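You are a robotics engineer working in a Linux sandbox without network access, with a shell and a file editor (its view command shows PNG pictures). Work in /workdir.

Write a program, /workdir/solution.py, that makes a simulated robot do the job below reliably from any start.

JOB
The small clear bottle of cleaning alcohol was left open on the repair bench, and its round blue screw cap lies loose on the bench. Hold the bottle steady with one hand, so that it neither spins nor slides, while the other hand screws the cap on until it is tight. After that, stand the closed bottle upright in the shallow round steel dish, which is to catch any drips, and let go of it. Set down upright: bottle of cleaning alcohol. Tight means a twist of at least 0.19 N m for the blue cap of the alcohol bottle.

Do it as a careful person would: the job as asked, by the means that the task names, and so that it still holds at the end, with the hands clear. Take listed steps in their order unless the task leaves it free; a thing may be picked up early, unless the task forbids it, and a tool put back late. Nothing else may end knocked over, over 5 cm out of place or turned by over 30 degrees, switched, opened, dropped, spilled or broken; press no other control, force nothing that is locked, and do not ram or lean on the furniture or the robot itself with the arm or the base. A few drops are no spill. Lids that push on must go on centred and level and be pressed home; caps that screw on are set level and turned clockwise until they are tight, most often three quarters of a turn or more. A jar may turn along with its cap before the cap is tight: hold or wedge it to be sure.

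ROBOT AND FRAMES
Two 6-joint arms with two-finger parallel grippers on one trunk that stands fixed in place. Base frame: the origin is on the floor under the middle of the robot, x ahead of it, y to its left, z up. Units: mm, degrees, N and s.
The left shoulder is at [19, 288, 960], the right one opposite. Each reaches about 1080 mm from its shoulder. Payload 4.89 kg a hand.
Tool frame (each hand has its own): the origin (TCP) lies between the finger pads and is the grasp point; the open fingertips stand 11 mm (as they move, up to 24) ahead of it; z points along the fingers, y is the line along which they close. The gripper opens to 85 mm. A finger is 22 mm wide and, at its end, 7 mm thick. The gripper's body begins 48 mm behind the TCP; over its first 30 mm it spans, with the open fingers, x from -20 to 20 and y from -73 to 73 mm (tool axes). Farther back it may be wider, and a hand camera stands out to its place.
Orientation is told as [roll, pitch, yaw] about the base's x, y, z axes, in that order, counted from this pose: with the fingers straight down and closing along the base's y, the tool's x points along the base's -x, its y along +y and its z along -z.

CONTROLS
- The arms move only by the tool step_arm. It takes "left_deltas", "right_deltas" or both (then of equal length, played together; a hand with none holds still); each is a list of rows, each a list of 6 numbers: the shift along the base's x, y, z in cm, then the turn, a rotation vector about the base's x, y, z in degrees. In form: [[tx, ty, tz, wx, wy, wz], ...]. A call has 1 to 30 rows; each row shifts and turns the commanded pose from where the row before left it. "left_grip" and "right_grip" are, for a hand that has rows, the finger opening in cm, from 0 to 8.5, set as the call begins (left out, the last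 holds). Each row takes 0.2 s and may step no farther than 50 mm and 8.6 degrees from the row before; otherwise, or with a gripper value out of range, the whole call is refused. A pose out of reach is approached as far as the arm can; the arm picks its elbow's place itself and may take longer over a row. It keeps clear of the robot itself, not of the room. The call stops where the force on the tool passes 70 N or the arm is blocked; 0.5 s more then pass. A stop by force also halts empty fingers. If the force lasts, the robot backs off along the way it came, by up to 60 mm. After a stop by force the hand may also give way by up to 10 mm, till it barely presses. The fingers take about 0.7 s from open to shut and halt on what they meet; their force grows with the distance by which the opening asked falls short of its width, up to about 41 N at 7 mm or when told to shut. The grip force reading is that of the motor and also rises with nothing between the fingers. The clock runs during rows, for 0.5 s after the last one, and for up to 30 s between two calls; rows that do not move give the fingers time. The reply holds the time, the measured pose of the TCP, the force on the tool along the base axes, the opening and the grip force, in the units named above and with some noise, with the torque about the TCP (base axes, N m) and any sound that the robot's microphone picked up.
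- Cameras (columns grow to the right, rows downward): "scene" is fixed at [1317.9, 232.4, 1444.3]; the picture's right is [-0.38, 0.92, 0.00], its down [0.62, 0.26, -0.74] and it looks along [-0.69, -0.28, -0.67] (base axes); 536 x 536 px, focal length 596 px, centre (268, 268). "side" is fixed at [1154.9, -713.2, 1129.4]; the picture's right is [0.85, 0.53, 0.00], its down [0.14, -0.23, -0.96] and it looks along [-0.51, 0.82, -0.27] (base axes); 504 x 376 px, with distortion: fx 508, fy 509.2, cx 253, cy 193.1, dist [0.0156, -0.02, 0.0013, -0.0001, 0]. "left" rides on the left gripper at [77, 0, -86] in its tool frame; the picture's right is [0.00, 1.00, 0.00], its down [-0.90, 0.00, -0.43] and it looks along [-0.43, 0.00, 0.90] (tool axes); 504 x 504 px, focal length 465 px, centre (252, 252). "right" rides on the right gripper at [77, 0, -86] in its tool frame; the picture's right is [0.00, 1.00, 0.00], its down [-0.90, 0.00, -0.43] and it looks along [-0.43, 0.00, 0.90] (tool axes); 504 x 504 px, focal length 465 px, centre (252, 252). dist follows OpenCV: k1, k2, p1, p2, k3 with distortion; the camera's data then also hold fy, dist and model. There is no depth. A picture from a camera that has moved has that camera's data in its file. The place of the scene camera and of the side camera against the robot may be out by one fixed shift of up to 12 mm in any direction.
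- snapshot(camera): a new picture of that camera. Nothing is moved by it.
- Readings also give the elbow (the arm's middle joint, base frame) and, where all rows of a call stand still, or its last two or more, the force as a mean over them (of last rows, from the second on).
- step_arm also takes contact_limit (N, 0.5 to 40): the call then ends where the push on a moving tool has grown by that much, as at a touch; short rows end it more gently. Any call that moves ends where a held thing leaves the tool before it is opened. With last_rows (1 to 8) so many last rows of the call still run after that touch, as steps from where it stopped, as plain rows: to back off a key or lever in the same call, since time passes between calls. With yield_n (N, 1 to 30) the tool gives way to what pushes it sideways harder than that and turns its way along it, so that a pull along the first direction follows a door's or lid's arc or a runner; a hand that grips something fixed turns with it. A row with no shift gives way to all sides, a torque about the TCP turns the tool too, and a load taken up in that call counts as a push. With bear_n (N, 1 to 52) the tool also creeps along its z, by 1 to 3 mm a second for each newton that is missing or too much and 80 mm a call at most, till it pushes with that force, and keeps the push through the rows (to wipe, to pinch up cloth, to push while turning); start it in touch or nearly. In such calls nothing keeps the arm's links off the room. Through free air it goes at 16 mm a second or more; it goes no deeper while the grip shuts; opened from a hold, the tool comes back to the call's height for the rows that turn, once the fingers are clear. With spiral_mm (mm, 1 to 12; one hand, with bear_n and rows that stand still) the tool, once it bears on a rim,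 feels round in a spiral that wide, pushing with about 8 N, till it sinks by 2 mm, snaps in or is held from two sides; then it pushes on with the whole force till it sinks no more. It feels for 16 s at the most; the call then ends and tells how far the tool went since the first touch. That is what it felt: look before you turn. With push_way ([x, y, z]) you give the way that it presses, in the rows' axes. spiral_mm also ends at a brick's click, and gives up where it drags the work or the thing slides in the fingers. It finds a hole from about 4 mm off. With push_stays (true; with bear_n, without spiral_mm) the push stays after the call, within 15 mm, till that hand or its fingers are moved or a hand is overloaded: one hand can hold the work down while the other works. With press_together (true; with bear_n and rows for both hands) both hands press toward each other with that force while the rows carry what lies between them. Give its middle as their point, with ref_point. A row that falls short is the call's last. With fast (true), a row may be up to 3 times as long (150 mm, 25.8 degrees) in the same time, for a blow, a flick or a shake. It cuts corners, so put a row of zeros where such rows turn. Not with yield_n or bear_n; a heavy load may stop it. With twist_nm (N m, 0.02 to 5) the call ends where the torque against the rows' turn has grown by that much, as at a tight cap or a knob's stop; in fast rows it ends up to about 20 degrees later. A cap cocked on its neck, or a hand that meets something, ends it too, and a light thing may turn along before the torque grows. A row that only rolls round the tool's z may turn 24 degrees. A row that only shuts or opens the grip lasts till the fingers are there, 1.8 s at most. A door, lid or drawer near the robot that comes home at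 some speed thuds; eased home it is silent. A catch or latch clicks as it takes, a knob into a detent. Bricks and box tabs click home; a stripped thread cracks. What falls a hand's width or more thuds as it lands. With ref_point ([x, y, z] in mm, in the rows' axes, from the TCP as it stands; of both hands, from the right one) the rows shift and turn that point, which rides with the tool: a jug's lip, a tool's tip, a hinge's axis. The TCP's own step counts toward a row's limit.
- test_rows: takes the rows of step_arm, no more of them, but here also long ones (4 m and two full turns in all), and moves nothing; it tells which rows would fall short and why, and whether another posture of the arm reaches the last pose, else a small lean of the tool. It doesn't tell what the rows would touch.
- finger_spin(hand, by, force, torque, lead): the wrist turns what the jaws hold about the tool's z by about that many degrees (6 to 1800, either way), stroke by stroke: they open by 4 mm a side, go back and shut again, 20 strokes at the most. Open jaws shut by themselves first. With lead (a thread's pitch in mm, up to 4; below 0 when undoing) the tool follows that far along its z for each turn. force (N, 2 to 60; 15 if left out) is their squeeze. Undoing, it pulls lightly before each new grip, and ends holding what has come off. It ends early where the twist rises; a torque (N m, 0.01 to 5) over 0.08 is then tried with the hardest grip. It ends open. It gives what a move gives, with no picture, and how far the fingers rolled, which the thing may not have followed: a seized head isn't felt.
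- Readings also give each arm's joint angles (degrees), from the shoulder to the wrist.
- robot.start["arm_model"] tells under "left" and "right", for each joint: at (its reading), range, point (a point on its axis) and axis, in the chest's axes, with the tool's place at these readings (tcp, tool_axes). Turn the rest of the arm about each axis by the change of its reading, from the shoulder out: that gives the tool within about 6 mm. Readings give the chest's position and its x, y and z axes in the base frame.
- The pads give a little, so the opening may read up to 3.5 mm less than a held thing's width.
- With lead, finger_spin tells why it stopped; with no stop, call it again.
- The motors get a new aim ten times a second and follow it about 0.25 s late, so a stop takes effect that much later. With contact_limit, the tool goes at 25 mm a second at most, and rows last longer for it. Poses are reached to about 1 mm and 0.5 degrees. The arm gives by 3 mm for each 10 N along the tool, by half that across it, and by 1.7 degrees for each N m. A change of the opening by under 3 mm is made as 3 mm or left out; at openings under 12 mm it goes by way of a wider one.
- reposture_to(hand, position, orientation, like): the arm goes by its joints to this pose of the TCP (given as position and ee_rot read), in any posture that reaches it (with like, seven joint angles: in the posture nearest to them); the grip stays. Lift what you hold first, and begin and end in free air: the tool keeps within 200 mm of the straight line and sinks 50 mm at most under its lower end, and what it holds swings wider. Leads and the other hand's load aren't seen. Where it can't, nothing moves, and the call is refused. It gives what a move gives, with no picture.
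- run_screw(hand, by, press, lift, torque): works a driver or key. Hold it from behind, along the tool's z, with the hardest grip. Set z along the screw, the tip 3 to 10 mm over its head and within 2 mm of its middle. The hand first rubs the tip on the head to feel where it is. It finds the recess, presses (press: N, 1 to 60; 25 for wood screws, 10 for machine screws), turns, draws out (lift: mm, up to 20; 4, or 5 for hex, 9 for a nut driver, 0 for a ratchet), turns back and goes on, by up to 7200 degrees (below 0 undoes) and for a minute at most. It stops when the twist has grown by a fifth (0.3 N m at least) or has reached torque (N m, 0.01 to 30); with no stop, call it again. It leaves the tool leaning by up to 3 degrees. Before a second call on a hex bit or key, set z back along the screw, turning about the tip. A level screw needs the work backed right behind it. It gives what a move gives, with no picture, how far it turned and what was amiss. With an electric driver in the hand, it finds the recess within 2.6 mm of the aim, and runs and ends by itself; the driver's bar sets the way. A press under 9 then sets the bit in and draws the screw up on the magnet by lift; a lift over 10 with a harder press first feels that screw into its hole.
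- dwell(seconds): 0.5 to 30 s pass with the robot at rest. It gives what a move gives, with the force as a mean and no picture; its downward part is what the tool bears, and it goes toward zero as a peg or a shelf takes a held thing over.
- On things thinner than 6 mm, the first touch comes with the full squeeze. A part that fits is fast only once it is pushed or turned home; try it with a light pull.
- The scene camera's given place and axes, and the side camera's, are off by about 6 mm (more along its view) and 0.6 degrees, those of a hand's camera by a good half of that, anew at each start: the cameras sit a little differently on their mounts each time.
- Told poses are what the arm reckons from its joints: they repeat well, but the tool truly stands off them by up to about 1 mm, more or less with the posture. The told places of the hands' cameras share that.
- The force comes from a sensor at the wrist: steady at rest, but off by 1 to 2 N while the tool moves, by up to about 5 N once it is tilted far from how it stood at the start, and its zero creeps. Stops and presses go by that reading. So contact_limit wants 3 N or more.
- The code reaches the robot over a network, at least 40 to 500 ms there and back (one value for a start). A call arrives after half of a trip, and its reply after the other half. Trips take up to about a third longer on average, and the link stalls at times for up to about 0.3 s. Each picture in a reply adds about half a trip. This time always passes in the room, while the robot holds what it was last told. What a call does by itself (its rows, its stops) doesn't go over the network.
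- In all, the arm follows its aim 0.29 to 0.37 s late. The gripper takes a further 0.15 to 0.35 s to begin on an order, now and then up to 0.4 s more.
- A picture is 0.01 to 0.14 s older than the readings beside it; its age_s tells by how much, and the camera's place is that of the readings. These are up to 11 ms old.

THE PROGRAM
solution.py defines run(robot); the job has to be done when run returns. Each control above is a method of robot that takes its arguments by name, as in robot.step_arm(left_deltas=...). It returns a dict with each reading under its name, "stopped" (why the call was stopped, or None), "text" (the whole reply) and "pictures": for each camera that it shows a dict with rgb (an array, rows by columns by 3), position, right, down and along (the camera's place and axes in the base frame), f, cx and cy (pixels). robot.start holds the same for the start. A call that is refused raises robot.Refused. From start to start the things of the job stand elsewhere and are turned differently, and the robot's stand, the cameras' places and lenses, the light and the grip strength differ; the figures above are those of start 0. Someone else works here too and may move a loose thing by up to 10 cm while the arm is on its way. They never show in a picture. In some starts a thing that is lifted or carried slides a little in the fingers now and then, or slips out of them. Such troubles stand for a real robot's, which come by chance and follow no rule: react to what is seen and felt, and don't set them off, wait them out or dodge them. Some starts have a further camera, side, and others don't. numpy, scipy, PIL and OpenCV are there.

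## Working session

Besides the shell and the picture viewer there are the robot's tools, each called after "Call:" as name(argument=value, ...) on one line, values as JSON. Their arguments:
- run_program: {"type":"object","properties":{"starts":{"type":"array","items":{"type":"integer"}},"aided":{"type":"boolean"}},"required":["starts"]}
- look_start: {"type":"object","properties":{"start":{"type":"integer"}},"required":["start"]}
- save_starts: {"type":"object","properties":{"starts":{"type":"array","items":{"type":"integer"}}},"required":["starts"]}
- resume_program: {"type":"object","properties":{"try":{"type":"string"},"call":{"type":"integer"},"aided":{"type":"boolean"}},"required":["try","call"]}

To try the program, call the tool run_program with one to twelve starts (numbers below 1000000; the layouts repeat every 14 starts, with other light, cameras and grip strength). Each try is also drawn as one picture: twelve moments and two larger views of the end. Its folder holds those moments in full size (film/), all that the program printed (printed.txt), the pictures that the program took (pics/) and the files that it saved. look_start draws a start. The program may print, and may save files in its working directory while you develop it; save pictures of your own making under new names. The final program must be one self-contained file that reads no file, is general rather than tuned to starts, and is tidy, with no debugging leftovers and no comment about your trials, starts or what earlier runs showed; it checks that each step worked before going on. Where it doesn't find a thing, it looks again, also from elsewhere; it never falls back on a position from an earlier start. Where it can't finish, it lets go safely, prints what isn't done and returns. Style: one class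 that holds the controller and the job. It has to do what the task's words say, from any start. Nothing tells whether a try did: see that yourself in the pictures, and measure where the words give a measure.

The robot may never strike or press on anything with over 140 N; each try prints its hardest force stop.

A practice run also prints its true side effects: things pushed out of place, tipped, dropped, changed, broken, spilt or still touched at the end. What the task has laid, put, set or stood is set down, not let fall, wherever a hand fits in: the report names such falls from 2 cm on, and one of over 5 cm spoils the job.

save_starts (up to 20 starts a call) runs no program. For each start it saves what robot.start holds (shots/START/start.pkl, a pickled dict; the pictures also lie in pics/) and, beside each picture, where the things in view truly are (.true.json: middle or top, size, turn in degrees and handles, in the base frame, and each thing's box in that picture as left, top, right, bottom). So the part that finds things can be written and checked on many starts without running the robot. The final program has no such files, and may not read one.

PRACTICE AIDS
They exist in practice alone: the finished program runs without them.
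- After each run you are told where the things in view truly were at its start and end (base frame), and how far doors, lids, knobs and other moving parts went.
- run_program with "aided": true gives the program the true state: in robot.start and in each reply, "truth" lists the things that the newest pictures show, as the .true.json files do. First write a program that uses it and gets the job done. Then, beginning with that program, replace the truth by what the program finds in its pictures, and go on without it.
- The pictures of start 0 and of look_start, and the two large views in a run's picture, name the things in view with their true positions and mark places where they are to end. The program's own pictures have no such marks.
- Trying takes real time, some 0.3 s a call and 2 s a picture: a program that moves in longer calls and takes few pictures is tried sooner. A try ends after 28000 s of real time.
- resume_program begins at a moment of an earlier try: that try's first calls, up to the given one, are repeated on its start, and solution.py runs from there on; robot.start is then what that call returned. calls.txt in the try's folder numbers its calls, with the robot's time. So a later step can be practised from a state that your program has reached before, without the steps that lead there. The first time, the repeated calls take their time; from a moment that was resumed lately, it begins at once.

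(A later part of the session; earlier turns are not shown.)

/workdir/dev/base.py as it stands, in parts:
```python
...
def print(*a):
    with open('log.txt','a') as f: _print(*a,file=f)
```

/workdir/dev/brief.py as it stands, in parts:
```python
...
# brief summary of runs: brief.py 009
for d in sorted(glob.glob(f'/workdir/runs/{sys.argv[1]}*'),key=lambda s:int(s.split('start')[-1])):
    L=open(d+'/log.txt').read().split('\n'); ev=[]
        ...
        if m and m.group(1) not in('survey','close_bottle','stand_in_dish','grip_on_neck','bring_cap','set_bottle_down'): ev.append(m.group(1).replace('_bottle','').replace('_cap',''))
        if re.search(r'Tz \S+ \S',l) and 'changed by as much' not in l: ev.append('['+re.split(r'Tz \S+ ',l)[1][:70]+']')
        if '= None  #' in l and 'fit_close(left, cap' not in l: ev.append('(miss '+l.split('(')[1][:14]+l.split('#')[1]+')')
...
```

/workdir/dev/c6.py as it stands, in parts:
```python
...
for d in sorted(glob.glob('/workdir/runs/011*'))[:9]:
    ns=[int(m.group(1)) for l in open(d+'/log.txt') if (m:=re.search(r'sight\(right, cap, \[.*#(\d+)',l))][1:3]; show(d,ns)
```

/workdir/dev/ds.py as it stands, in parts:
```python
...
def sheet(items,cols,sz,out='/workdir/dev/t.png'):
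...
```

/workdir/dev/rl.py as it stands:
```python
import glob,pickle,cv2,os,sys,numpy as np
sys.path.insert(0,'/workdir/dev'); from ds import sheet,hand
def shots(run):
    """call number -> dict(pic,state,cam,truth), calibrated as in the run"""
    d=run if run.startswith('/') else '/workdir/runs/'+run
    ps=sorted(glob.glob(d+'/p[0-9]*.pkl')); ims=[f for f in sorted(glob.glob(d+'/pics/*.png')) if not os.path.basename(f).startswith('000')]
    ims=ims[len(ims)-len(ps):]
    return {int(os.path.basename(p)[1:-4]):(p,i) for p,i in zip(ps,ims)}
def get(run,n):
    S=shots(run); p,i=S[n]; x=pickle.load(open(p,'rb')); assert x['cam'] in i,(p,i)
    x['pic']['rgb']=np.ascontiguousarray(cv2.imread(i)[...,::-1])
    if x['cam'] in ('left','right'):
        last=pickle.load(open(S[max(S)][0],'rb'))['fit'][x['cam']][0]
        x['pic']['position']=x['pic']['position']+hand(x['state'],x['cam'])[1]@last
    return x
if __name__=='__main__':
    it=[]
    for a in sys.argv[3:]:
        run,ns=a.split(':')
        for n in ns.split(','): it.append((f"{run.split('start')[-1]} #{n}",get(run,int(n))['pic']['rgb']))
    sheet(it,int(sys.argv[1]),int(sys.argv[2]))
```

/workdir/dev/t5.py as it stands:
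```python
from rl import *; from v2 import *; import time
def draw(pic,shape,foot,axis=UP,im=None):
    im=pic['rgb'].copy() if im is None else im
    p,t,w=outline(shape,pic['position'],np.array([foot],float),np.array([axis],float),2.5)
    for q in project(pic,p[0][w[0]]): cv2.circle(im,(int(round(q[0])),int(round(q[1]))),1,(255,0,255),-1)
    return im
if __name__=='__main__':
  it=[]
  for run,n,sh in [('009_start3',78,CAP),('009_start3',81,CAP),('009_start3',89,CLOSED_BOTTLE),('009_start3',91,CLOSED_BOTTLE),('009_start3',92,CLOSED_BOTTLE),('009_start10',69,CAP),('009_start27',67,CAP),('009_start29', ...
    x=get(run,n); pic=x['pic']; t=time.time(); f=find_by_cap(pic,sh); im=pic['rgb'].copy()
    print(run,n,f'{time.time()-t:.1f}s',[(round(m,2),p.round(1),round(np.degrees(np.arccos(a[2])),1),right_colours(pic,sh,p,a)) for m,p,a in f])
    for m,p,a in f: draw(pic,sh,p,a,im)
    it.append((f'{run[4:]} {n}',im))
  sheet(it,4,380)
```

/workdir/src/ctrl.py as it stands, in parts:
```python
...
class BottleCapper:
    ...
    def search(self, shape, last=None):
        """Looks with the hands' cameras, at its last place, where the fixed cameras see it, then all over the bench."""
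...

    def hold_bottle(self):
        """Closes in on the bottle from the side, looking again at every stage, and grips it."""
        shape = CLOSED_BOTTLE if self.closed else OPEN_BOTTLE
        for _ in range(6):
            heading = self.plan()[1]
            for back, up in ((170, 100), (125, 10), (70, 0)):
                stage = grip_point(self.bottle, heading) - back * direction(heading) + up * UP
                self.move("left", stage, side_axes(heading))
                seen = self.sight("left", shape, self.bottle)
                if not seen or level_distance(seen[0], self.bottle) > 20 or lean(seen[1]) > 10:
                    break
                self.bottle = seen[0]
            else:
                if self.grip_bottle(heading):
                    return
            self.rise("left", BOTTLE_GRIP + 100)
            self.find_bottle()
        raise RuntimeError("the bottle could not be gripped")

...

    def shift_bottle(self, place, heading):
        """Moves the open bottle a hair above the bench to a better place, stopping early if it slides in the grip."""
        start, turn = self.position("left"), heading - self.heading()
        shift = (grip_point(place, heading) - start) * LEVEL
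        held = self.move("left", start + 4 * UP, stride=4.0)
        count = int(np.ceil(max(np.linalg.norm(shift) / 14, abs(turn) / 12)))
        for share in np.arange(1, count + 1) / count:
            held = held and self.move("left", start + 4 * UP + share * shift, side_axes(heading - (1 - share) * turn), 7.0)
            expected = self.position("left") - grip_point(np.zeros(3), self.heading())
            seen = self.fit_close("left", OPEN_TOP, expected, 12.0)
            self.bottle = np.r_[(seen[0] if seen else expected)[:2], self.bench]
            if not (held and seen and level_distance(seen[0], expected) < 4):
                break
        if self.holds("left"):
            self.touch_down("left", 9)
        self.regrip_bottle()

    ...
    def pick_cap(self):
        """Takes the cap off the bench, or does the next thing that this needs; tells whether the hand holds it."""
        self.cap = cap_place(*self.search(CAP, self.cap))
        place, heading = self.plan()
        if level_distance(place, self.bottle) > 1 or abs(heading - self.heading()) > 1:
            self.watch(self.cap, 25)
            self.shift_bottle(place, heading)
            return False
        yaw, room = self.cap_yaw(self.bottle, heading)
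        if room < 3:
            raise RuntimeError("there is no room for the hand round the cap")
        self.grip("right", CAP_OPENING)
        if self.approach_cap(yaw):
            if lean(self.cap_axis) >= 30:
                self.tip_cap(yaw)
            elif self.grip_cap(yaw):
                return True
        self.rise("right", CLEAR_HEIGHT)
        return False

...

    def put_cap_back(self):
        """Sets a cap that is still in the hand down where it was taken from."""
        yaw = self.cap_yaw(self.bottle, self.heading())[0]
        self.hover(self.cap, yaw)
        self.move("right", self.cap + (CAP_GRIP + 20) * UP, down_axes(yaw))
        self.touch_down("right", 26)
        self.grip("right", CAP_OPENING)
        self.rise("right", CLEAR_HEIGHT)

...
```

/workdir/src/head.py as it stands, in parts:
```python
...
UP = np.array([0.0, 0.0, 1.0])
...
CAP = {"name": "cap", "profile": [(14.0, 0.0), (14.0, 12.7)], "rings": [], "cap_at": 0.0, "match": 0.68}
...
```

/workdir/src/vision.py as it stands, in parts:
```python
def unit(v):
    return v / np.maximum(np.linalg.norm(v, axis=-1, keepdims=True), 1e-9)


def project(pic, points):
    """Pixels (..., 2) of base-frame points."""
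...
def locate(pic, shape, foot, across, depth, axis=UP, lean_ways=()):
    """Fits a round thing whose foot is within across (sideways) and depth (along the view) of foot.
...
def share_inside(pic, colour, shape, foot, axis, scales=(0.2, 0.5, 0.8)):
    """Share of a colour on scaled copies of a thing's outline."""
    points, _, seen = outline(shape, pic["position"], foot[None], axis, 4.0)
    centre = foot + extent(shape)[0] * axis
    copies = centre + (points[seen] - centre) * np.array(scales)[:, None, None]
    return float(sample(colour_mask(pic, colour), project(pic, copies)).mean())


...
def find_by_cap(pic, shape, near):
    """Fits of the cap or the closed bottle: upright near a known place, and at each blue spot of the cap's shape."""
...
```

Call:
run_program(starts=[0,1,3,4,5,6,7,12], aided=true)

```text
start 0: the program ran to its end; ended at 236 s after 158 calls; force stops 0; side effects: none; picture: runs/015_start0/film.png
truly, at the start (base frame, mm): bottle of cleaning alcohol middle [828.0, -79.0, 810.0], turned 68.0 degrees; steel screw dish middle [992.0, 13.0, 772.0], turned 59.0 degrees; white cotton wipe middle [644.0, -243.0, 760.0], its own corners [[608.0, -204.0, 760.0], [609.0, -275.0, 760.0], [679.0, -282.0, 760.0], [678.0, -211.0, 760.0]], 100% lying open; blue cap of the alcohol bottle middle [760.0, -130.0, 766.0], turned -90.0 degrees
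truly, at the end (base frame, mm): bottle of cleaning alcohol middle [994.0, 12.0, 814.0], turned 104.0 degrees; steel screw dish middle [992.0, 13.0, 772.0], turned 59.0 degrees; blue cap of the alcohol bottle middle [994.0, 12.0, 860.0], turned -62.0 degrees; brown power board middle [900.0, -230.0, 773.0], turned -82.0 degrees; white diffuser plate middle [1025.0, 305.0, 761.0], turned 0.0 degrees; small drawer marked FEET middle [1188.0, -190.0, 967.0], slid to 0.0 (shut 0.0, open 110.0); small drawer marked RESISTORS middle [1188.0, -78.0, 967.0], slid to 0.0 (shut 0.0, open 110.0); glass rinsing cup middle [1070.0, -230.0, 785.0], turned -90.0 degrees; brown capacitor middle [1172.0, -78.0, 853.0], turned 0.0 degrees; small drawer marked LENSES middle [1188.0, -190.0, 911.0], slid to 0.0 (shut 0.0, open 110.0); small drawer marked FUSES middle [1188.0, -78.0, 911.0], slid to 0.0 (shut 0.0, open 110.0); small drawer marked CAPS 400V middle [1188.0, -78.0, 855.0], slid to 0.0 (shut 0.0, open 110.0); small drawer marked SCREWS middle [1188.0, -78.0, 799.0], slid to 0.0 (shut 0.0, open 110.0); small drawer marked SALVAGE middle [1188.0, -302.0, 967.0], slid to 0.0 (shut 0.0, open 110.0); small drawer marked SPACERS middle [1188.0, -190.0, 855.0], slid to 0.0 (shut 0.0, open 110.0); small drawer marked CELLS middle [1188.0, -302.0, 911.0], slid to 0.0 (shut 0.0, open 110.0)
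truly, parts that move: small drawer marked SCREWS slides from 0 (shut) to 110 (open) mm: 0 at the start, 0 to 0 on the way, 0 at the end; small drawer marked CAPS 400V slides from 0 (shut) to 110 (open) mm: 0 at the start, 0 to 0 on the way, 0 at the end; small drawer marked RESISTORS slides from 0 (shut) to 110 (open) mm: 0 at the start, 0 to 0 on the way, 0 at the end; small drawer marked CLIPS slides from 0 (shut) to 110 (open) mm: 0 at the start, 0 to 0 on the way, 0 at the end; small drawer marked SPACERS slides from 0 (shut) to 110 (open) mm: 0 at the start, 0 to 0 on the way, 0 at the end; small drawer marked LENSES slides from 0 (shut) to 110 (open) mm: 0 at the start, 0 to 0 on the way, 0 at the end; small drawer marked FEET slides from 0 (shut) to 110 (open) mm: 0 at the start, 0 to 0 on the way, 0 at the end; small drawer marked CAPS 35V slides from 0 (shut) to 110 (open) mm: 0 at the start, 0 to 0 on the way, 0 at the end
Done: the cap is tight and the bottle stands in the dish.

start 1: the program ran to its end; ended at 277 s after 161 calls; force stops 0; side effects: none; picture: runs/015_start1/film.png
truly, at the start (base frame, mm): bottle of cleaning alcohol middle [723.0, -55.0, 810.0], turned 10.0 degrees; steel screw dish middle [957.0, -70.0, 772.0], turned 68.0 degrees; white cotton wipe middle [644.0, -243.0, 760.0], its own corners [[608.0, -204.0, 760.0], [609.0, -275.0, 760.0], [680.0, -282.0, 760.0], [678.0, -211.0, 760.0]], 100% lying open; blue cap of the alcohol bottle middle [670.0, -162.0, 766.0], turned -90.0 degrees; brown power board middle [810.0, -262.0, 773.0], turned -82.0 degrees
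truly, at the end (base frame, mm): bottle of cleaning alcohol middle [959.0, -70.0, 814.0], turned 18.0 degrees; steel screw dish middle [957.0, -70.0, 772.0], turned 68.0 degrees; blue cap of the alcohol bottle middle [959.0, -70.0, 860.0], turned -159.0 degrees; brown power board middle [810.0, -262.0, 773.0], turned -82.0 degrees; glass rinsing cup middle [980.0, -262.0, 785.0], turned -90.0 degrees; white diffuser plate middle [935.0, 273.0, 761.0], turned 0.0 degrees; white cotton wipe middle [644.0, -243.0, 760.0], its own corners [[608.0, -204.0, 760.0], [609.0, -275.0, 760.0], [680.0, -282.0, 760.0], [678.0, -211.0, 760.0]], 100% lying open; brown capacitor middle [1172.0, -78.0, 853.0], turned 0.0 degrees; small drawer marked CAPS 400V middle [1188.0, -78.0, 855.0], slid to 0.0 (shut 0.0, open 110.0); small drawer marked SCREWS middle [1188.0, -78.0, 799.0], slid to 0.0 (shut 0.0, open 110.0); small drawer marked SALVAGE middle [1188.0, -302.0, 967.0], slid to 0.0 (shut 0.0, open 110.0); small drawer marked FUSES middle [1188.0, -78.0, 911.0], slid to 0.0 (shut 0.0, open 110.0); small drawer marked LENSES middle [1188.0, -190.0, 911.0], slid to 0.0 (shut 0.0, open 110.0); small drawer marked CELLS middle [1188.0, -302.0, 911.0], slid to 0.0 (shut 0.0, open 110.0); small drawer marked SPACERS middle [1188.0, -190.0, 855.0], slid to 0.0 (shut 0.0, open 110.0); small drawer marked CLIPS middle [1188.0, -190.0, 799.0], slid to 0.0 (shut 0.0, open 110.0)
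truly, parts that move: small drawer marked SALVAGE slides from 0 (shut) to 110 (open) mm: 0 at the start, 0 to 0 on the way, 0 at the end; small drawer marked CELLS slides from 0 (shut) to 110 (open) mm: 0 at the start, 0 to 0 on the way, 0 at the end; small drawer marked CLIPS slides from 0 (shut) to 110 (open) mm: 0 at the start, 0 to 0 on the way, 0 at the end; small drawer marked CAPS 35V slides from 0 (shut) to 110 (open) mm: 0 at the start, 0 to 0 on the way, 0 at the end; small drawer marked SCREWS slides from 0 (shut) to 110 (open) mm: 0 at the start, 0 to 0 on the way, 0 at the end; small drawer marked LENSES slides from 0 (shut) to 110 (open) mm: 0 at the start, 0 to 0 on the way, 0 at the end; small drawer marked SPACERS slides from 0 (shut) to 110 (open) mm: 0 at the start, 0 to 0 on the way, 0 at the end; small drawer marked FUSES slides from 0 (shut) to 110 (open) mm: 0 at the start, 0 to 0 on the way, 0 at the end
Done: the cap is tight and the bottle stands in the dish.

start 3: the program ran to its end; ended at 446 s after 274 calls; force stops 0; side effects: none; picture: runs/015_start3/film.png
truly, at the start (base frame, mm): bottle of cleaning alcohol middle [737.0, 147.0, 810.0], turned -65.0 degrees; steel screw dish middle [940.0, 76.0, 772.0], turned -22.0 degrees; blue cap of the alcohol bottle middle [670.0, -42.0, 766.0], turned -90.0 degrees; white cotton wipe middle [644.0, -193.0, 760.0], its own corners [[608.0, -154.0, 760.0], [609.0, -225.0, 760.0], [679.0, -232.0, 760.0], [678.0, -161.0, 760.0]], 100% lying open; white diffuser plate middle [935.0, 393.0, 761.0], turned 0.0 degrees; brown power board middle [810.0, -142.0, 773.0], turned -82.0 degrees
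truly, at the end (base frame, mm): bottle of cleaning alcohol middle [685.0, 193.0, 811.0], turned -105.0 degrees; steel screw dish middle [940.0, 76.0, 772.0], turned -22.0 degrees; blue cap of the alcohol bottle middle [680.0, 76.0, 766.0], turned 87.0 degrees; brown power board middle [810.0, -142.0, 773.0], turned -82.0 degrees; white diffuser plate middle [935.0, 393.0, 761.0], turned 0.0 degrees; white cotton wipe middle [644.0, -193.0, 760.0], its own corners [[608.0, -154.0, 760.0], [609.0, -225.0, 760.0], [679.0, -232.0, 760.0], [678.0, -161.0, 760.0]], 100% lying open; top drawer of the chest middle [718.0, 510.0, 547.0], slid to 0.0 (shut 0.0, open 380.0); glass rinsing cup middle [980.0, -142.0, 785.0], turned -90.0 degrees
truly, parts that move: top drawer of the chest slides from 0 (shut) to 380 (open) mm: 0 at the start, 0 to 0 on the way, 0 at the end
Not done: the bottle is neither closed nor in the dish (the cap did not go on tight).

start 4: the program ran to its end; ended at 240 s after 174 calls; force stops 0; side effects: none; picture: runs/015_start4/film.png
truly, at the start (base frame, mm): bottle of cleaning alcohol middle [676.0, 75.0, 810.0], turned 59.0 degrees; steel screw dish middle [974.0, 104.0, 772.0], turned 68.0 degrees; white cotton wipe middle [594.0, -143.0, 760.0], its own corners [[558.0, -104.0, 760.0], [559.0, -175.0, 760.0], [629.0, -182.0, 760.0], [628.0, -111.0, 760.0]], 100% lying open; brown power board middle [728.0, -130.0, 773.0], turned -82.0 degrees; blue cap of the alcohol bottle middle [588.0, -30.0, 766.0], turned -90.0 degrees; white diffuser plate middle [853.0, 405.0, 761.0], turned 0.0 degrees; glass rinsing cup middle [898.0, -130.0, 785.0], turned -90.0 degrees
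truly, at the end (base frame, mm): bottle of cleaning alcohol middle [978.0, 105.0, 814.0], turned 69.0 degrees; steel screw dish middle [974.0, 104.0, 772.0], turned 68.0 degrees; blue cap of the alcohol bottle middle [978.0, 105.0, 860.0], turned 72.0 degrees; glass rinsing cup middle [898.0, -130.0, 785.0], turned -90.0 degrees; white diffuser plate middle [853.0, 405.0, 761.0], turned 0.0 degrees; small drawer marked FEET middle [1138.0, -90.0, 967.0], slid to 0.0 (shut 0.0, open 110.0); small drawer marked RESISTORS middle [1138.0, 22.0, 967.0], slid to 0.0 (shut 0.0, open 110.0); brown capacitor middle [1122.0, 22.0, 853.0], turned 0.0 degrees; small drawer marked LENSES middle [1138.0, -90.0, 911.0], slid to 0.0 (shut 0.0, open 110.0); intact glass fuse middle [1128.0, 22.0, 903.0], turned 0.0 degrees; small drawer marked CAPS 400V middle [1138.0, 22.0, 855.0], slid to 0.0 (shut 0.0, open 110.0); small drawer marked FUSES middle [1138.0, 22.0, 911.0], slid to 0.0 (shut 0.0, open 110.0); small drawer marked SCREWS middle [1138.0, 22.0, 799.0], slid to 0.0 (shut 0.0, open 110.0); brown power board middle [728.0, -130.0, 773.0], turned -82.0 degrees; small drawer marked SPACERS middle [1138.0, -90.0, 855.0], slid to 0.0 (shut 0.0, open 110.0); small parts cabinet middle [1145.0, -90.0, 884.0], turned -90.0 degrees
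truly, parts that move: small drawer marked FEET slides from 0 (shut) to 110 (open) mm: 0 at the start, 0 to 0 on the way, 0 at the end; small drawer marked RESISTORS slides from 0 (shut) to 110 (open) mm: 0 at the start, 0 to 0 on the way, 0 at the end; small drawer marked LENSES slides from 0 (shut) to 110 (open) mm: 0 at the start, 0 to 0 on the way, 0 at the end; small drawer marked FUSES slides from 0 (shut) to 110 (open) mm: 0 at the start, 0 to 0 on the way, 0 at the end; small drawer marked SPACERS slides from 0 (shut) to 110 (open) mm: 0 at the start, 0 to 0 on the way, 0 at the end; small drawer marked CAPS 400V slides from 0 (shut) to 110 (open) mm: 0 at the start, 0 to 0 on the way, 0 at the end; small drawer marked CLIPS slides from 0 (shut) to 110 (open) mm: 0 at the start, 0 to 0 on the way, 0 at the end; small drawer marked SCREWS slides from 0 (shut) to 110 (open) mm: 0 at the start, 0 to 0 on the way, 0 at the end
Done: the cap is tight and the bottle stands in the dish.

start 5: the program ran to its end; ended at 184 s after 108 calls; force stops 0; side effects: none; picture: runs/015_start5/film.png
truly, at the start (base frame, mm): bottle of cleaning alcohol middle [688.0, 134.0, 810.0], turned -85.0 degrees; steel screw dish middle [875.0, 107.0, 772.0], turned 17.0 degrees; white cotton wipe middle [644.0, -143.0, 760.0], its own corners [[608.0, -104.0, 760.0], [609.0, -175.0, 760.0], [679.0, -182.0, 760.0], [678.0, -111.0, 760.0]], 100% lying open; blue cap of the alcohol bottle middle [670.0, 2.0, 766.0], turned -90.0 degrees; brown power board middle [810.0, -98.0, 773.0], turned -82.0 degrees; white diffuser plate middle [935.0, 437.0, 761.0], turned 0.0 degrees
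truly, at the end (base frame, mm): bottle of cleaning alcohol middle [875.0, 105.0, 814.0], turned -81.0 degrees; steel screw dish middle [875.0, 107.0, 772.0], turned 17.0 degrees; blue cap of the alcohol bottle middle [875.0, 105.0, 860.0], turned 25.0 degrees; brown power board middle [810.0, -98.0, 773.0], turned -82.0 degrees; white cotton wipe middle [644.0, -143.0, 760.0], its own corners [[608.0, -104.0, 760.0], [609.0, -175.0, 760.0], [679.0, -182.0, 760.0], [678.0, -111.0, 760.0]], 100% lying open; glass rinsing cup middle [980.0, -98.0, 785.0], turned -90.0 degrees; white diffuser plate middle [935.0, 437.0, 761.0], turned 0.0 degrees
truly, parts that move: small drawer marked CAPS 400V slides from 0 (shut) to 110 (open) mm: 0 at the start, 0 to 0 on the way, 0 at the end; small drawer marked SCREWS slides from 0 (shut) to 110 (open) mm: 0 at the start, 0 to 0 on the way, 0 at the end; small drawer marked SPACERS slides from 0 (shut) to 110 (open) mm: 0 at the start, 0 to 0 on the way, 0 at the end; small drawer marked CLIPS slides from 0 (shut) to 110 (open) mm: 0 at the start, 0 to 0 on the way, 0 at the end; small drawer marked DUDS slides from 0 (shut) to 110 (open) mm: 0 at the start, 0 to 0 on the way, 0 at the end; small drawer marked CAPS 35V slides from 0 (shut) to 110 (open) mm: 0 at the start, 0 to 0 on the way, 0 at the end
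Done: the cap is tight and the bottle stands in the dish.

start 6: the program ran to its end; ended at 235 s after 193 calls; force stops 0; side effects: none; picture: runs/015_start6/film.png
truly, at the start (base frame, mm): bottle of cleaning alcohol middle [716.0, 16.0, 810.0], turned -157.0 degrees; steel screw dish middle [930.0, 19.0, 772.0], turned 72.0 degrees; white cotton wipe middle [644.0, -193.0, 760.0], its own corners [[608.0, -154.0, 760.0], [609.0, -225.0, 760.0], [680.0, -232.0, 760.0], [678.0, -161.0, 760.0]], 100% lying open; blue cap of the alcohol bottle middle [638.0, -80.0, 766.0], turned -90.0 degrees; brown power board middle [778.0, -180.0, 773.0], turned -82.0 degrees
truly, at the end (base frame, mm): bottle of cleaning alcohol middle [696.0, 15.0, 810.0], turned 178.0 degrees; steel screw dish middle [930.0, 19.0, 772.0], turned 72.0 degrees; blue cap of the alcohol bottle middle [685.0, -89.0, 774.0], turned 90.0 degrees; white cotton wipe middle [644.0, -193.0, 760.0], its own corners [[608.0, -154.0, 760.0], [609.0, -225.0, 760.0], [680.0, -232.0, 760.0], [678.0, -161.0, 760.0]], 100% lying open; brown power board middle [778.0, -180.0, 773.0], turned -82.0 degrees; glass rinsing cup middle [948.0, -180.0, 785.0], turned -90.0 degrees; white diffuser plate middle [903.0, 355.0, 761.0], turned 0.0 degrees
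Not done: the bottle is neither closed nor in the dish (the cap did not go on tight).

start 7: the program ran to its end; ended at 381 s after 285 calls; force stops 0; side effects: none; picture: runs/015_start7/film.png
truly, at the start (base frame, mm): bottle of cleaning alcohol middle [740.0, 139.0, 810.0], turned 120.0 degrees; steel screw dish middle [979.0, 94.0, 772.0], turned 69.0 degrees; white cotton wipe middle [644.0, -143.0, 760.0], its own corners [[608.0, -104.0, 760.0], [609.0, -175.0, 760.0], [679.0, -182.0, 760.0], [678.0, -111.0, 760.0]], 100% lying open; brown power board middle [810.0, -61.0, 773.0], turned -82.0 degrees; blue cap of the alcohol bottle middle [670.0, 39.0, 766.0], turned -90.0 degrees; glass rinsing cup middle [980.0, -61.0, 785.0], turned -90.0 degrees
truly, at the end (base frame, mm): bottle of cleaning alcohol middle [682.0, 188.0, 810.0], turned 86.0 degrees; steel screw dish middle [979.0, 94.0, 772.0], turned 69.0 degrees; blue cap of the alcohol bottle middle [682.0, 188.0, 859.0], turned -42.0 degrees; brown power board middle [810.0, -61.0, 773.0], turned -82.0 degrees; white diffuser plate middle [935.0, 474.0, 761.0], turned 0.0 degrees; white cotton wipe middle [644.0, -143.0, 760.0], its own corners [[608.0, -104.0, 760.0], [609.0, -175.0, 760.0], [679.0, -182.0, 760.0], [678.0, -111.0, 760.0]], 100% lying open; glass rinsing cup middle [980.0, -61.0, 785.0], turned -90.0 degrees
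Not done: the bottle is neither closed nor in the dish (the cap did not go on tight).

start 12: the program ran to its end; ended at 242 s after 152 calls; force stops 0; side effects: none; picture: runs/015_start12/film.png
truly, at the start (base frame, mm): bottle of cleaning alcohol middle [789.0, -8.0, 810.0], turned -48.0 degrees; steel screw dish middle [950.0, -48.0, 772.0], turned 73.0 degrees; white cotton wipe middle [694.0, -243.0, 760.0], its own corners [[658.0, -204.0, 760.0], [659.0, -275.0, 760.0], [729.0, -282.0, 760.0], [728.0, -211.0, 760.0]], 100% lying open; blue cap of the alcohol bottle middle [765.0, -130.0, 766.0], turned -90.0 degrees; brown power board middle [905.0, -230.0, 773.0], turned -82.0 degrees
truly, at the end (base frame, mm): bottle of cleaning alcohol middle [955.0, -50.0, 814.0], turned -45.0 degrees; steel screw dish middle [950.0, -48.0, 772.0], turned 73.0 degrees; blue cap of the alcohol bottle middle [955.0, -50.0, 860.0], turned -116.0 degrees; brown power board middle [905.0, -230.0, 773.0], turned -82.0 degrees; white cotton wipe middle [694.0, -243.0, 760.0], its own corners [[658.0, -204.0, 760.0], [659.0, -275.0, 760.0], [729.0, -282.0, 760.0], [728.0, -211.0, 760.0]], 100% lying open; glass rinsing cup middle [1075.0, -230.0, 785.0], turned -90.0 degrees; white diffuser plate middle [1030.0, 305.0, 761.0], turned 0.0 degrees; brown capacitor middle [1222.0, -78.0, 853.0], turned 0.0 degrees; small drawer marked CAPS 400V middle [1238.0, -78.0, 855.0], slid to 0.0 (shut 0.0, open 110.0); small drawer marked SCREWS middle [1238.0, -78.0, 799.0], slid to 0.0 (shut 0.0, open 110.0); small drawer marked FUSES middle [1238.0, -78.0, 911.0], slid to 0.0 (shut 0.0, open 110.0); small drawer marked LENSES middle [1238.0,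 -190.0, 911.0], slid to 0.0 (shut 0.0, open 110.0); small drawer marked SPACERS middle [1238.0, -190.0, 855.0], slid to 0.0 (shut 0.0, open 110.0); small drawer marked DUDS middle [1238.0, -302.0, 855.0], slid to 0.0 (shut 0.0, open 110.0); small drawer marked CLIPS middle [1238.0, -190.0, 799.0], slid to 0.0 (shut 0.0, open 110.0); small parts cabinet middle [1245.0, -190.0, 884.0], turned -90.0 degrees
truly, parts that move: small drawer marked SPACERS slides from 0 (shut) to 110 (open) mm: 0 at the start, 0 to 0 on the way, 0 at the end; small drawer marked DUDS slides from 0 (shut) to 110 (open) mm: 0 at the start, 0 to 0 on the way, 0 at the end; small drawer marked CAPS 400V slides from 0 (shut) to 110 (open) mm: 0 at the start, 0 to 0 on the way, 0 at the end; small drawer marked SCREWS slides from 0 (shut) to 110 (open) mm: 0 at the start, 0 to 0 on the way, 0 at the end; small drawer marked CLIPS slides from 0 (shut) to 110 (open) mm: 0 at the start, 0 to 0 on the way, 0 at the end; small drawer marked CAPS 35V slides from 0 (shut) to 110 (open) mm: 0 at the start, 0 to 0 on the way, 0 at the end; small drawer marked FUSES slides from 0 (shut) to 110 (open) mm: 0 at the start, 0 to 0 on the way, 0 at the end; small drawer marked LENSES slides from 0 (shut) to 110 (open) mm: 0 at the start, 0 to 0 on the way, 0 at the end
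Done: the cap is tight and the bottle stands in the dish.
```

```bash
cd /workdir; cat > dev/story.py <<'E'
import sys,re,glob
# story.py run-pattern [from-marker]: compact story of a run
for d in sorted(glob.glob(f'/workdir/runs/{sys.argv[1]}'),key=lambda s:int(s.split('start')[-1])):
    L=open(d+'/log.txt').read().split('\n'); out=[]; last=''; on=len(sys.argv)<3
    for l in L:
        if not on and sys.argv[2] in l: on=True; out.append(l.strip()[:10])
        if not on: continue
        if 'truth' in l and (m:=re.search(r'blu(\[.*?\]/\d+)',l)) and m.group(1)!=last:
            if not last or max(abs(int(a)-int(b)) for a,b in zip(re.findall(r'-?\d+',last),re.findall(r'-?\d+',m.group(1))))>4: last=m.group(1); out.append('{'+last.replace(', ',',')+'}')
        if (m:=re.match(r'\s*< (\w+)\((.*)\) = (.*)',l)) and m.group(1) in('approach_cap','tip_cap','grip_cap','shift_bottle','screw','set_cap','put_cap_back','carry','hold_bottle'):
            out.append(m.group(1).replace('_cap','').replace('_bottle','')+({'True':'+','False':'-'}.get(m.group(3),''))+(m.group(2)[:4] if m.group(1)=='approach_cap' else ''))
        if re.search(r'Tz \S+ \S',l) and 'changed by as much' not in l: out.append('['+re.split(r'hand\): ',l)[-1][:30]+']')
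    print(d.split('/')[-1],' '.join(out))
E
python3 dev/story.py "015*" DROP
```

```text
015_start0 DROP 28.89 {[626,-156,766]/180} approach-120 approach+120 tip {[622,-158,774]/90} approach+-60. tip {[621,-157,766]/0} approach+120 grip+ {[829,-78,872]/0} set {[828,-80,859]/0} screw+ {[828,-79,891]/0} {[925,-49,891]/0} {[991,13,889]/1} carry {[994,12,860]/0}
015_start1 DROP 23.70 {[597,-168,766]/180} approach-140 approach+-40 tip {[599,-168,774]/90} approach+-40. tip {[601,-169,766]/0} approach+140 grip+ {[724,-55,873]/0} set {[723,-55,859]/0} screw+ {[723,-55,891]/0} {[816,-92,891]/0} {[897,-122,890]/0} {[958,-70,892]/0} carry {[959,-70,860]/0}
015_start3 DROP 16.76 {[719,91,766]/180} shift shift shift approach-120 shift shift approach+30 tip {[707,84,766]/180} approach+20 tip {[696,81,766]/180} approach+10 tip {[680,76,766]/180} approach+180 tip approach+180 tip approach+180 tip approach+180 tip approach+180 tip approach+180 tip
015_start4 DROP 28.30 {[529,23,766]/180} approach-70 shift approach+130 tip {[533,27,774]/90} approach+130. tip {[533,29,766]/0} approach+90 grip+ {[678,74,872]/0} set {[677,75,859]/0} screw+ {[677,75,890]/0} {[776,62,891]/0} {[875,48,891]/0} {[925,41,890]/0} {[977,105,891]/0} carry {[978,105,860]/0}
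015_start5 DROP 13.98 {[616,-46,766]/0} approach+160 grip+ {[688,134,873]/1} set {[688,134,859]/0} screw+ {[688,134,890]/0} {[770,78,892]/1} {[820,45,890]/0} {[874,106,891]/0} carry {[875,105,860]/0}
015_start6 DROP 25.64 {[710,-81,766]/180} approach-120 shift approach+10 tip {[688,-84,766]/180} approach+180 tip {[685,-89,774]/90} approach-180. approach-180. approach-180. approach-180. approach-180. approach-180. approach-180. approach-180. approach-180. approach-180. approach-180.
015_start7 DROP 9.623 {[712,83,766]/180} shift approach-80 approach-90 shift shift approach-10 shift approach-10 approach+20 tip {[694,78,766]/180} approach+10 tip {[682,75,766]/180} approach+180 tip approach+10 tip {[670,73,766]/180} approach+180 tip {[669,70,774]/90} approach+180. tip {[669,70,766]/0} approach+120 grip+ {[682,190,872]/0} set
015_start12 DROP 26.61 {[722,-123,766]/180} approach-140 approach+170 tip {[724,-118,774]/90} approach+170. tip {[724,-117,766]/0} approach+130 grip+ {[789,-9,871]/0} set {[789,-9,859]/0} screw+ {[789,-9,890]/0} {[862,-76,890]/0} {[893,-103,891]/0} {[954,-49,890]/1} carry {[955,-50,860]/0}
```

```bash
cd /workdir; sed -n '/> tip_cap/,/< tip_cap/p' runs/015_start3/log.txt | sed 's/ Tz [-0-9.]*//; s/stopped in row.*hand): //' | cut -c1-140 | awk 'NR<=13 || (NR>36 && NR<52)'; echo; grep -A22 "TIPPED\|< tip_cap(180" runs/015_start6/log.txt | grep "sight\|truth\|plan\| r \[" | cut -c1-170 | head -12; grep "plan()" runs/015_start3/log.txt | cut -c1-70 | head -9
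```

```text
   > tip_cap t=214.0
      135 t=217.2 r [711.6, 87.8, 849.7] [0.2, -35.1, 29.9] w 44.5 0.1 F [0.0, 0.5, 0.1] 
      136 t=218.9 r [712.7, 87.3, 799.5] [-0.1, -34.8, 30.1] w 44.5 0.0 F [-0.5, 0.9, 0.8] 
      137 t=221.5 r [712.5, 87.1, 783.6] [-0.1, -34.7, 30.1] w 44.9 0.2 F [-0.4, 1.4, 1.5] the force on the tool changed by as much as was a
      138 t=223.0 r [712.4, 87.0, 785.6] [-0.2, -34.7, 30.1] w 44.9 0.2 F [-0.4, 0.9, 0.1] 
      139 t=225.1 r [712.5, 87.0, 785.7] [-0.2, -34.7, 30.1] w 29.6 38.0 F [-0.6, 0.7, 0.4] 
      140 t=226.8 r [711.4, 87.3, 799.5] [-0.2, -34.7, 30.1] w 29.6 38.1 F [-0.8, 0.7, -0.1] 
      141 t=229.8 r [725.7, 95.5, 799.3] [0.1, 17.9, 30.1] w 30.0 37.5 F [1.0, -0.4, -0.3] 
      142 t=231.7 r [725.7, 95.5, 792.5] [0.1, 17.8, 30.1] w 30.0 37.8 F [0.9, -0.4, -0.2] the force on the tool changed by as much as was a
      143 t=233.6 r [725.6, 95.4, 792.5] [0.1, 17.8, 30.1] w 44.9 0.0 F [0.5, -0.4, -0.6] 
      144 t=235.1 r [724.6, 94.9, 821.4] [0.1, 17.5, 30.0] w 44.9 0.0 F [0.7, -0.8, -0.9] 
      145 t=236.8 r [723.0, 93.6, 840.6] [0.2, 17.3, 30.0] w 44.9 0.0 F [0.6, -0.3, -0.9] 
      146 t=238.7 r [723.2, 93.5, 879.9] [-0.1, -0.1, 30.0] w 44.9 0.1 F [0.2, 0.2, -0.6] 
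      186 t=305.3 r [705.2, 82.4, 791.3] [-0.1, 25.4, 10.1] w 30.4 38.1 F [0.1, -0.7, 0.4] the force on the tool changed by as much as was a
      187 t=307.2 r [705.2, 82.4, 791.4] [-0.1, 25.4, 10.1] w 45.2 0.0 F [0.2, -0.7, -0.4] 
      188 t=308.6 r [703.8, 82.0, 830.5] [0.4, 25.1, 10.4] w 45.2 0.0 F [0.8, -0.9, -0.5] 
      189 t=310.3 r [701.8, 80.6, 849.9] [0.2, 24.7, 10.2] w 45.2 0.0 F [0.2, -0.7, -1.1] 
      190 t=312.3 r [703.5, 81.2, 890.3] [0.1, 0.3, 9.8] w 44.9 0.1 F [0.4, 0.7, -0.3] 
   < tip_cap(10) = None
   > tip_cap t=326.4
      201 t=329.5 r [686.5, 74.9, 845.1] [0.5, -31.6, 179.6] w 44.9 0.1 F [0.3, -1.0, -1.0] 
      202 t=331.0 r [685.6, 74.3, 850.9] [0.2, -31.7, 179.7] w 45.2 0.1 F [0.8, -0.8, -1.1] 
      203 t=333.1 r [685.2, 74.4, 891.1] [-0.1, -0.1, 180.0] w 45.2 0.1 F [0.2, 0.3, -0.4] 
   < tip_cap(180) = None
   > tip_cap t=344.1
      213 t=347.2 r [687.1, 74.9, 846.1] [0.0, -31.7, 179.7] w 44.9 0.0 F [0.6, -0.9, -0.9] 
      214 t=348.7 r [685.3, 73.4, 822.6] [-0.1, -33.2, -179.9] w 44.9 0.1 F [0.5, -1.0, -0.4] 
      215 t=350.0 r [683.9, 72.9, 841.2] [-0.2, -33.0, -179.9] w 44.9 0.1 F [0.4, -1.1, -1.1] 

     112 t=141.0 r [666.2, -83.5, 973.7] [0.0, 0.3, 179.9] w 45.5 0.1 F [-0.8, -0.6, -0.2] Tz 0.0 
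    truth bot[696, 15, 810]/0 ste[930, 19, 772]/0 blu[685, -89, 774]/90
    truth bot[696, 15, 810]/0 ste[930, 19, 772]/0 blu[685, -89, 774]/90
      truth bot[696, 15, 810]/0 ste[930, 19, 772]/0 blu[685, -89, 774]/90
    . sight(right, cap, [685.9 -84.1 759.2]) = ([686.4 -90.  764.3], [-1.  -0.   0.1])  #115  0.42 0.49 0.78 0.75 0.49 0.78
   . plan() = ([695.4  16.  759.3], -56.0)  #115 
      116 t=144.1 r [680.2, -90.3, 975.0] [-0.1, -0.2, 179.9] w 45.5 0.1 F [-1.0, 0.2, -0.3] Tz -0.01 
      117 t=145.6 r [679.8, -89.9, 879.2] [0.1, 0.2, 179.9] w 45.5 0.0 F [0.2, 0.0, 0.4] Tz 0.01 
      truth bot[696, 15, 810]/0 ste[930, 19, 772]/0 blu[685, -89, 774]/90
    . sight(right, cap, [680.1 -90.  758.9]) = None  #118  0.43 0.43 0.63 0.59 0.55 0.63
     119 t=149.3 r [680.1, -90.2, 973.9] [0.1, 0.3, 179.9] w 45.5 0.1 F [-0.4, -0.2, -0.2] Tz 0.0 
    truth bot[696, 15, 810]/0 ste[930, 19, 772]/0 blu[685, -89, 774]/90
  . plan() = ([735.2 146.4 760.5], -22.1)  #6 
   . plan() = ([737.5 146.9 758.9], -22.4)  #20 
   . plan() = ([737.5 146.9 758.9], -34.0)  #41 
   . plan() = ([718.8 147.9 759. ], -34.1)  #56 
   . plan() = ([717.1 167.8 758.9], -34.5)  #70 
   . plan() = ([717.5 164.7 759.5], -34.4)  #85 
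   . plan() = ([702.1 177.5 759.5], -57.2)  #96 
   . plan() = ([688.9 185.1 757.9], -57.5)  #113 
   . plan() = ([684.6 191.9 760.7], -57.5)  #128 
```

```bash
cd /workdir; cat src/head.py src/vision.py > dev/v2.py; cat > dev/c7.py <<'E'
from c3 import *
from t5 import draw,sheet
it=[]
for run,n in (('015_start6',118),('015_start6',115),('015_start7',None)):
    if n is None: continue
    x=get(run,n); pic=x['pic']; f=max(find_by_cap(pic,CAP,None),key=lambda f:f[0]); print(f, [t for k,t in x['truth'].items() if k[:3]=='blu'][0]['centre'])
    c=project(pic,f[1]).astype(int); sl=np.s_[c[1]-60:c[1]+60,c[0]-60:c[0]+60]
    it+=[(f'{n}',pic['rgb'][sl]),('fit',draw(pic,CAP,f[1],f[2])[sl])]
    r=locate(pic,CAP,np.array([691,-89,774.]),8,12,np.array([-1,0,0.]),(UP,np.array([0,1,0.]))); print(r)
sheet(it,4,300)
E
cd dev; python3 c7.py
```

```text
(0.6306401792218299, array([670.88, -90.01, 769.21]), array([ 0.95, -0.  , -0.32])) [685.0, -89.0, 774.0]
(0.5959339756125939, array([690.01, -90.12, 772.41]), array([-0.98,  0.01, -0.18]))
(0.7782549230734442, array([673.82, -90.02, 766.16]), array([ 0.99,  0.  , -0.15])) [685.0, -89.0, 774.0]
(0.7485542397739411, array([686.07, -90.12, 767.87]), array([-0.98,  0.  ,  0.22]))
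```

View /workdir/dev/t.png

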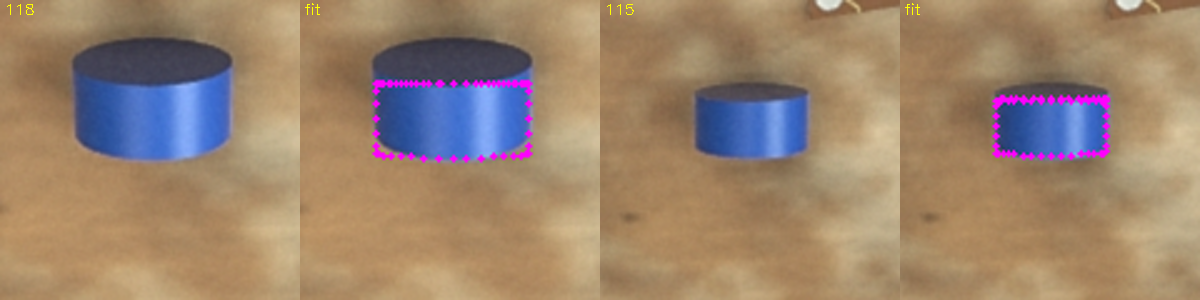

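```bash
cd /workdir; cat > dev/c7.py <<'E'
from c3 import *
from t5 import draw,sheet
it=[]; rng=np.random.default_rng(0)
x=get('015_start6',118); pic=x['pic']; print(pic['position'])
for i in range(8):
    a=unit(np.array([-1,0,0.])+rng.normal(0,.08,3)*(i>0))
    r=locate(pic,CAP,np.array([685,-89,774.])-6.35*a,3,6,a,(UP,np.array([0,1,0.]))); print(r)
    c=project(pic,r[1]).astype(int); sl=np.s_[c[1]-40:c[1]+80,c[0]-60:c[0]+60]
    if i<4: it+=[(f'{r[0]:.2f}',draw(pic,CAP,r[1],r[2])[sl])]
    print(share_inside(pic,'bluish',CAP,r[1],r[2]))
sheet(it,4,300)
E
cd dev; python3 c7.py
```

```text
[751.77 -91.24 967.96]
(0.5956960737057376, array([689.85, -90.14, 771.85]), array([-0.98,  0.01, -0.17]))
0.8023710250854492
(0.6022199710265329, array([688.79, -90.11, 771.06]), array([-1.  ,  0.  , -0.04]))
0.8381555676460266
(0.5957311709756278, array([689.81, -90.08, 771.87]), array([-0.98,  0.  , -0.18]))
0.8040212988853455
(0.5958243252881609, array([689.85, -90.08, 771.85]), array([-0.98,  0.  , -0.18]))
0.8020984530448914
(0.6025082590240386, array([688.79, -90.1 , 771.05]), array([-1.  , -0.  , -0.04]))
0.8385568261146545
(0.5958880290979262, array([689.84, -90.14, 771.86]), array([-0.98,  0.  , -0.18]))
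0.8021741509437561
(0.5957713514149232, array([689.79, -90.16, 771.9 ]), array([-0.98,  0.01, -0.18]))
0.8047480583190918
(0.602218511551334, array([688.79, -90.11, 771.04]), array([-1.  ,  0.  , -0.04]))
0.8381555676460266
```

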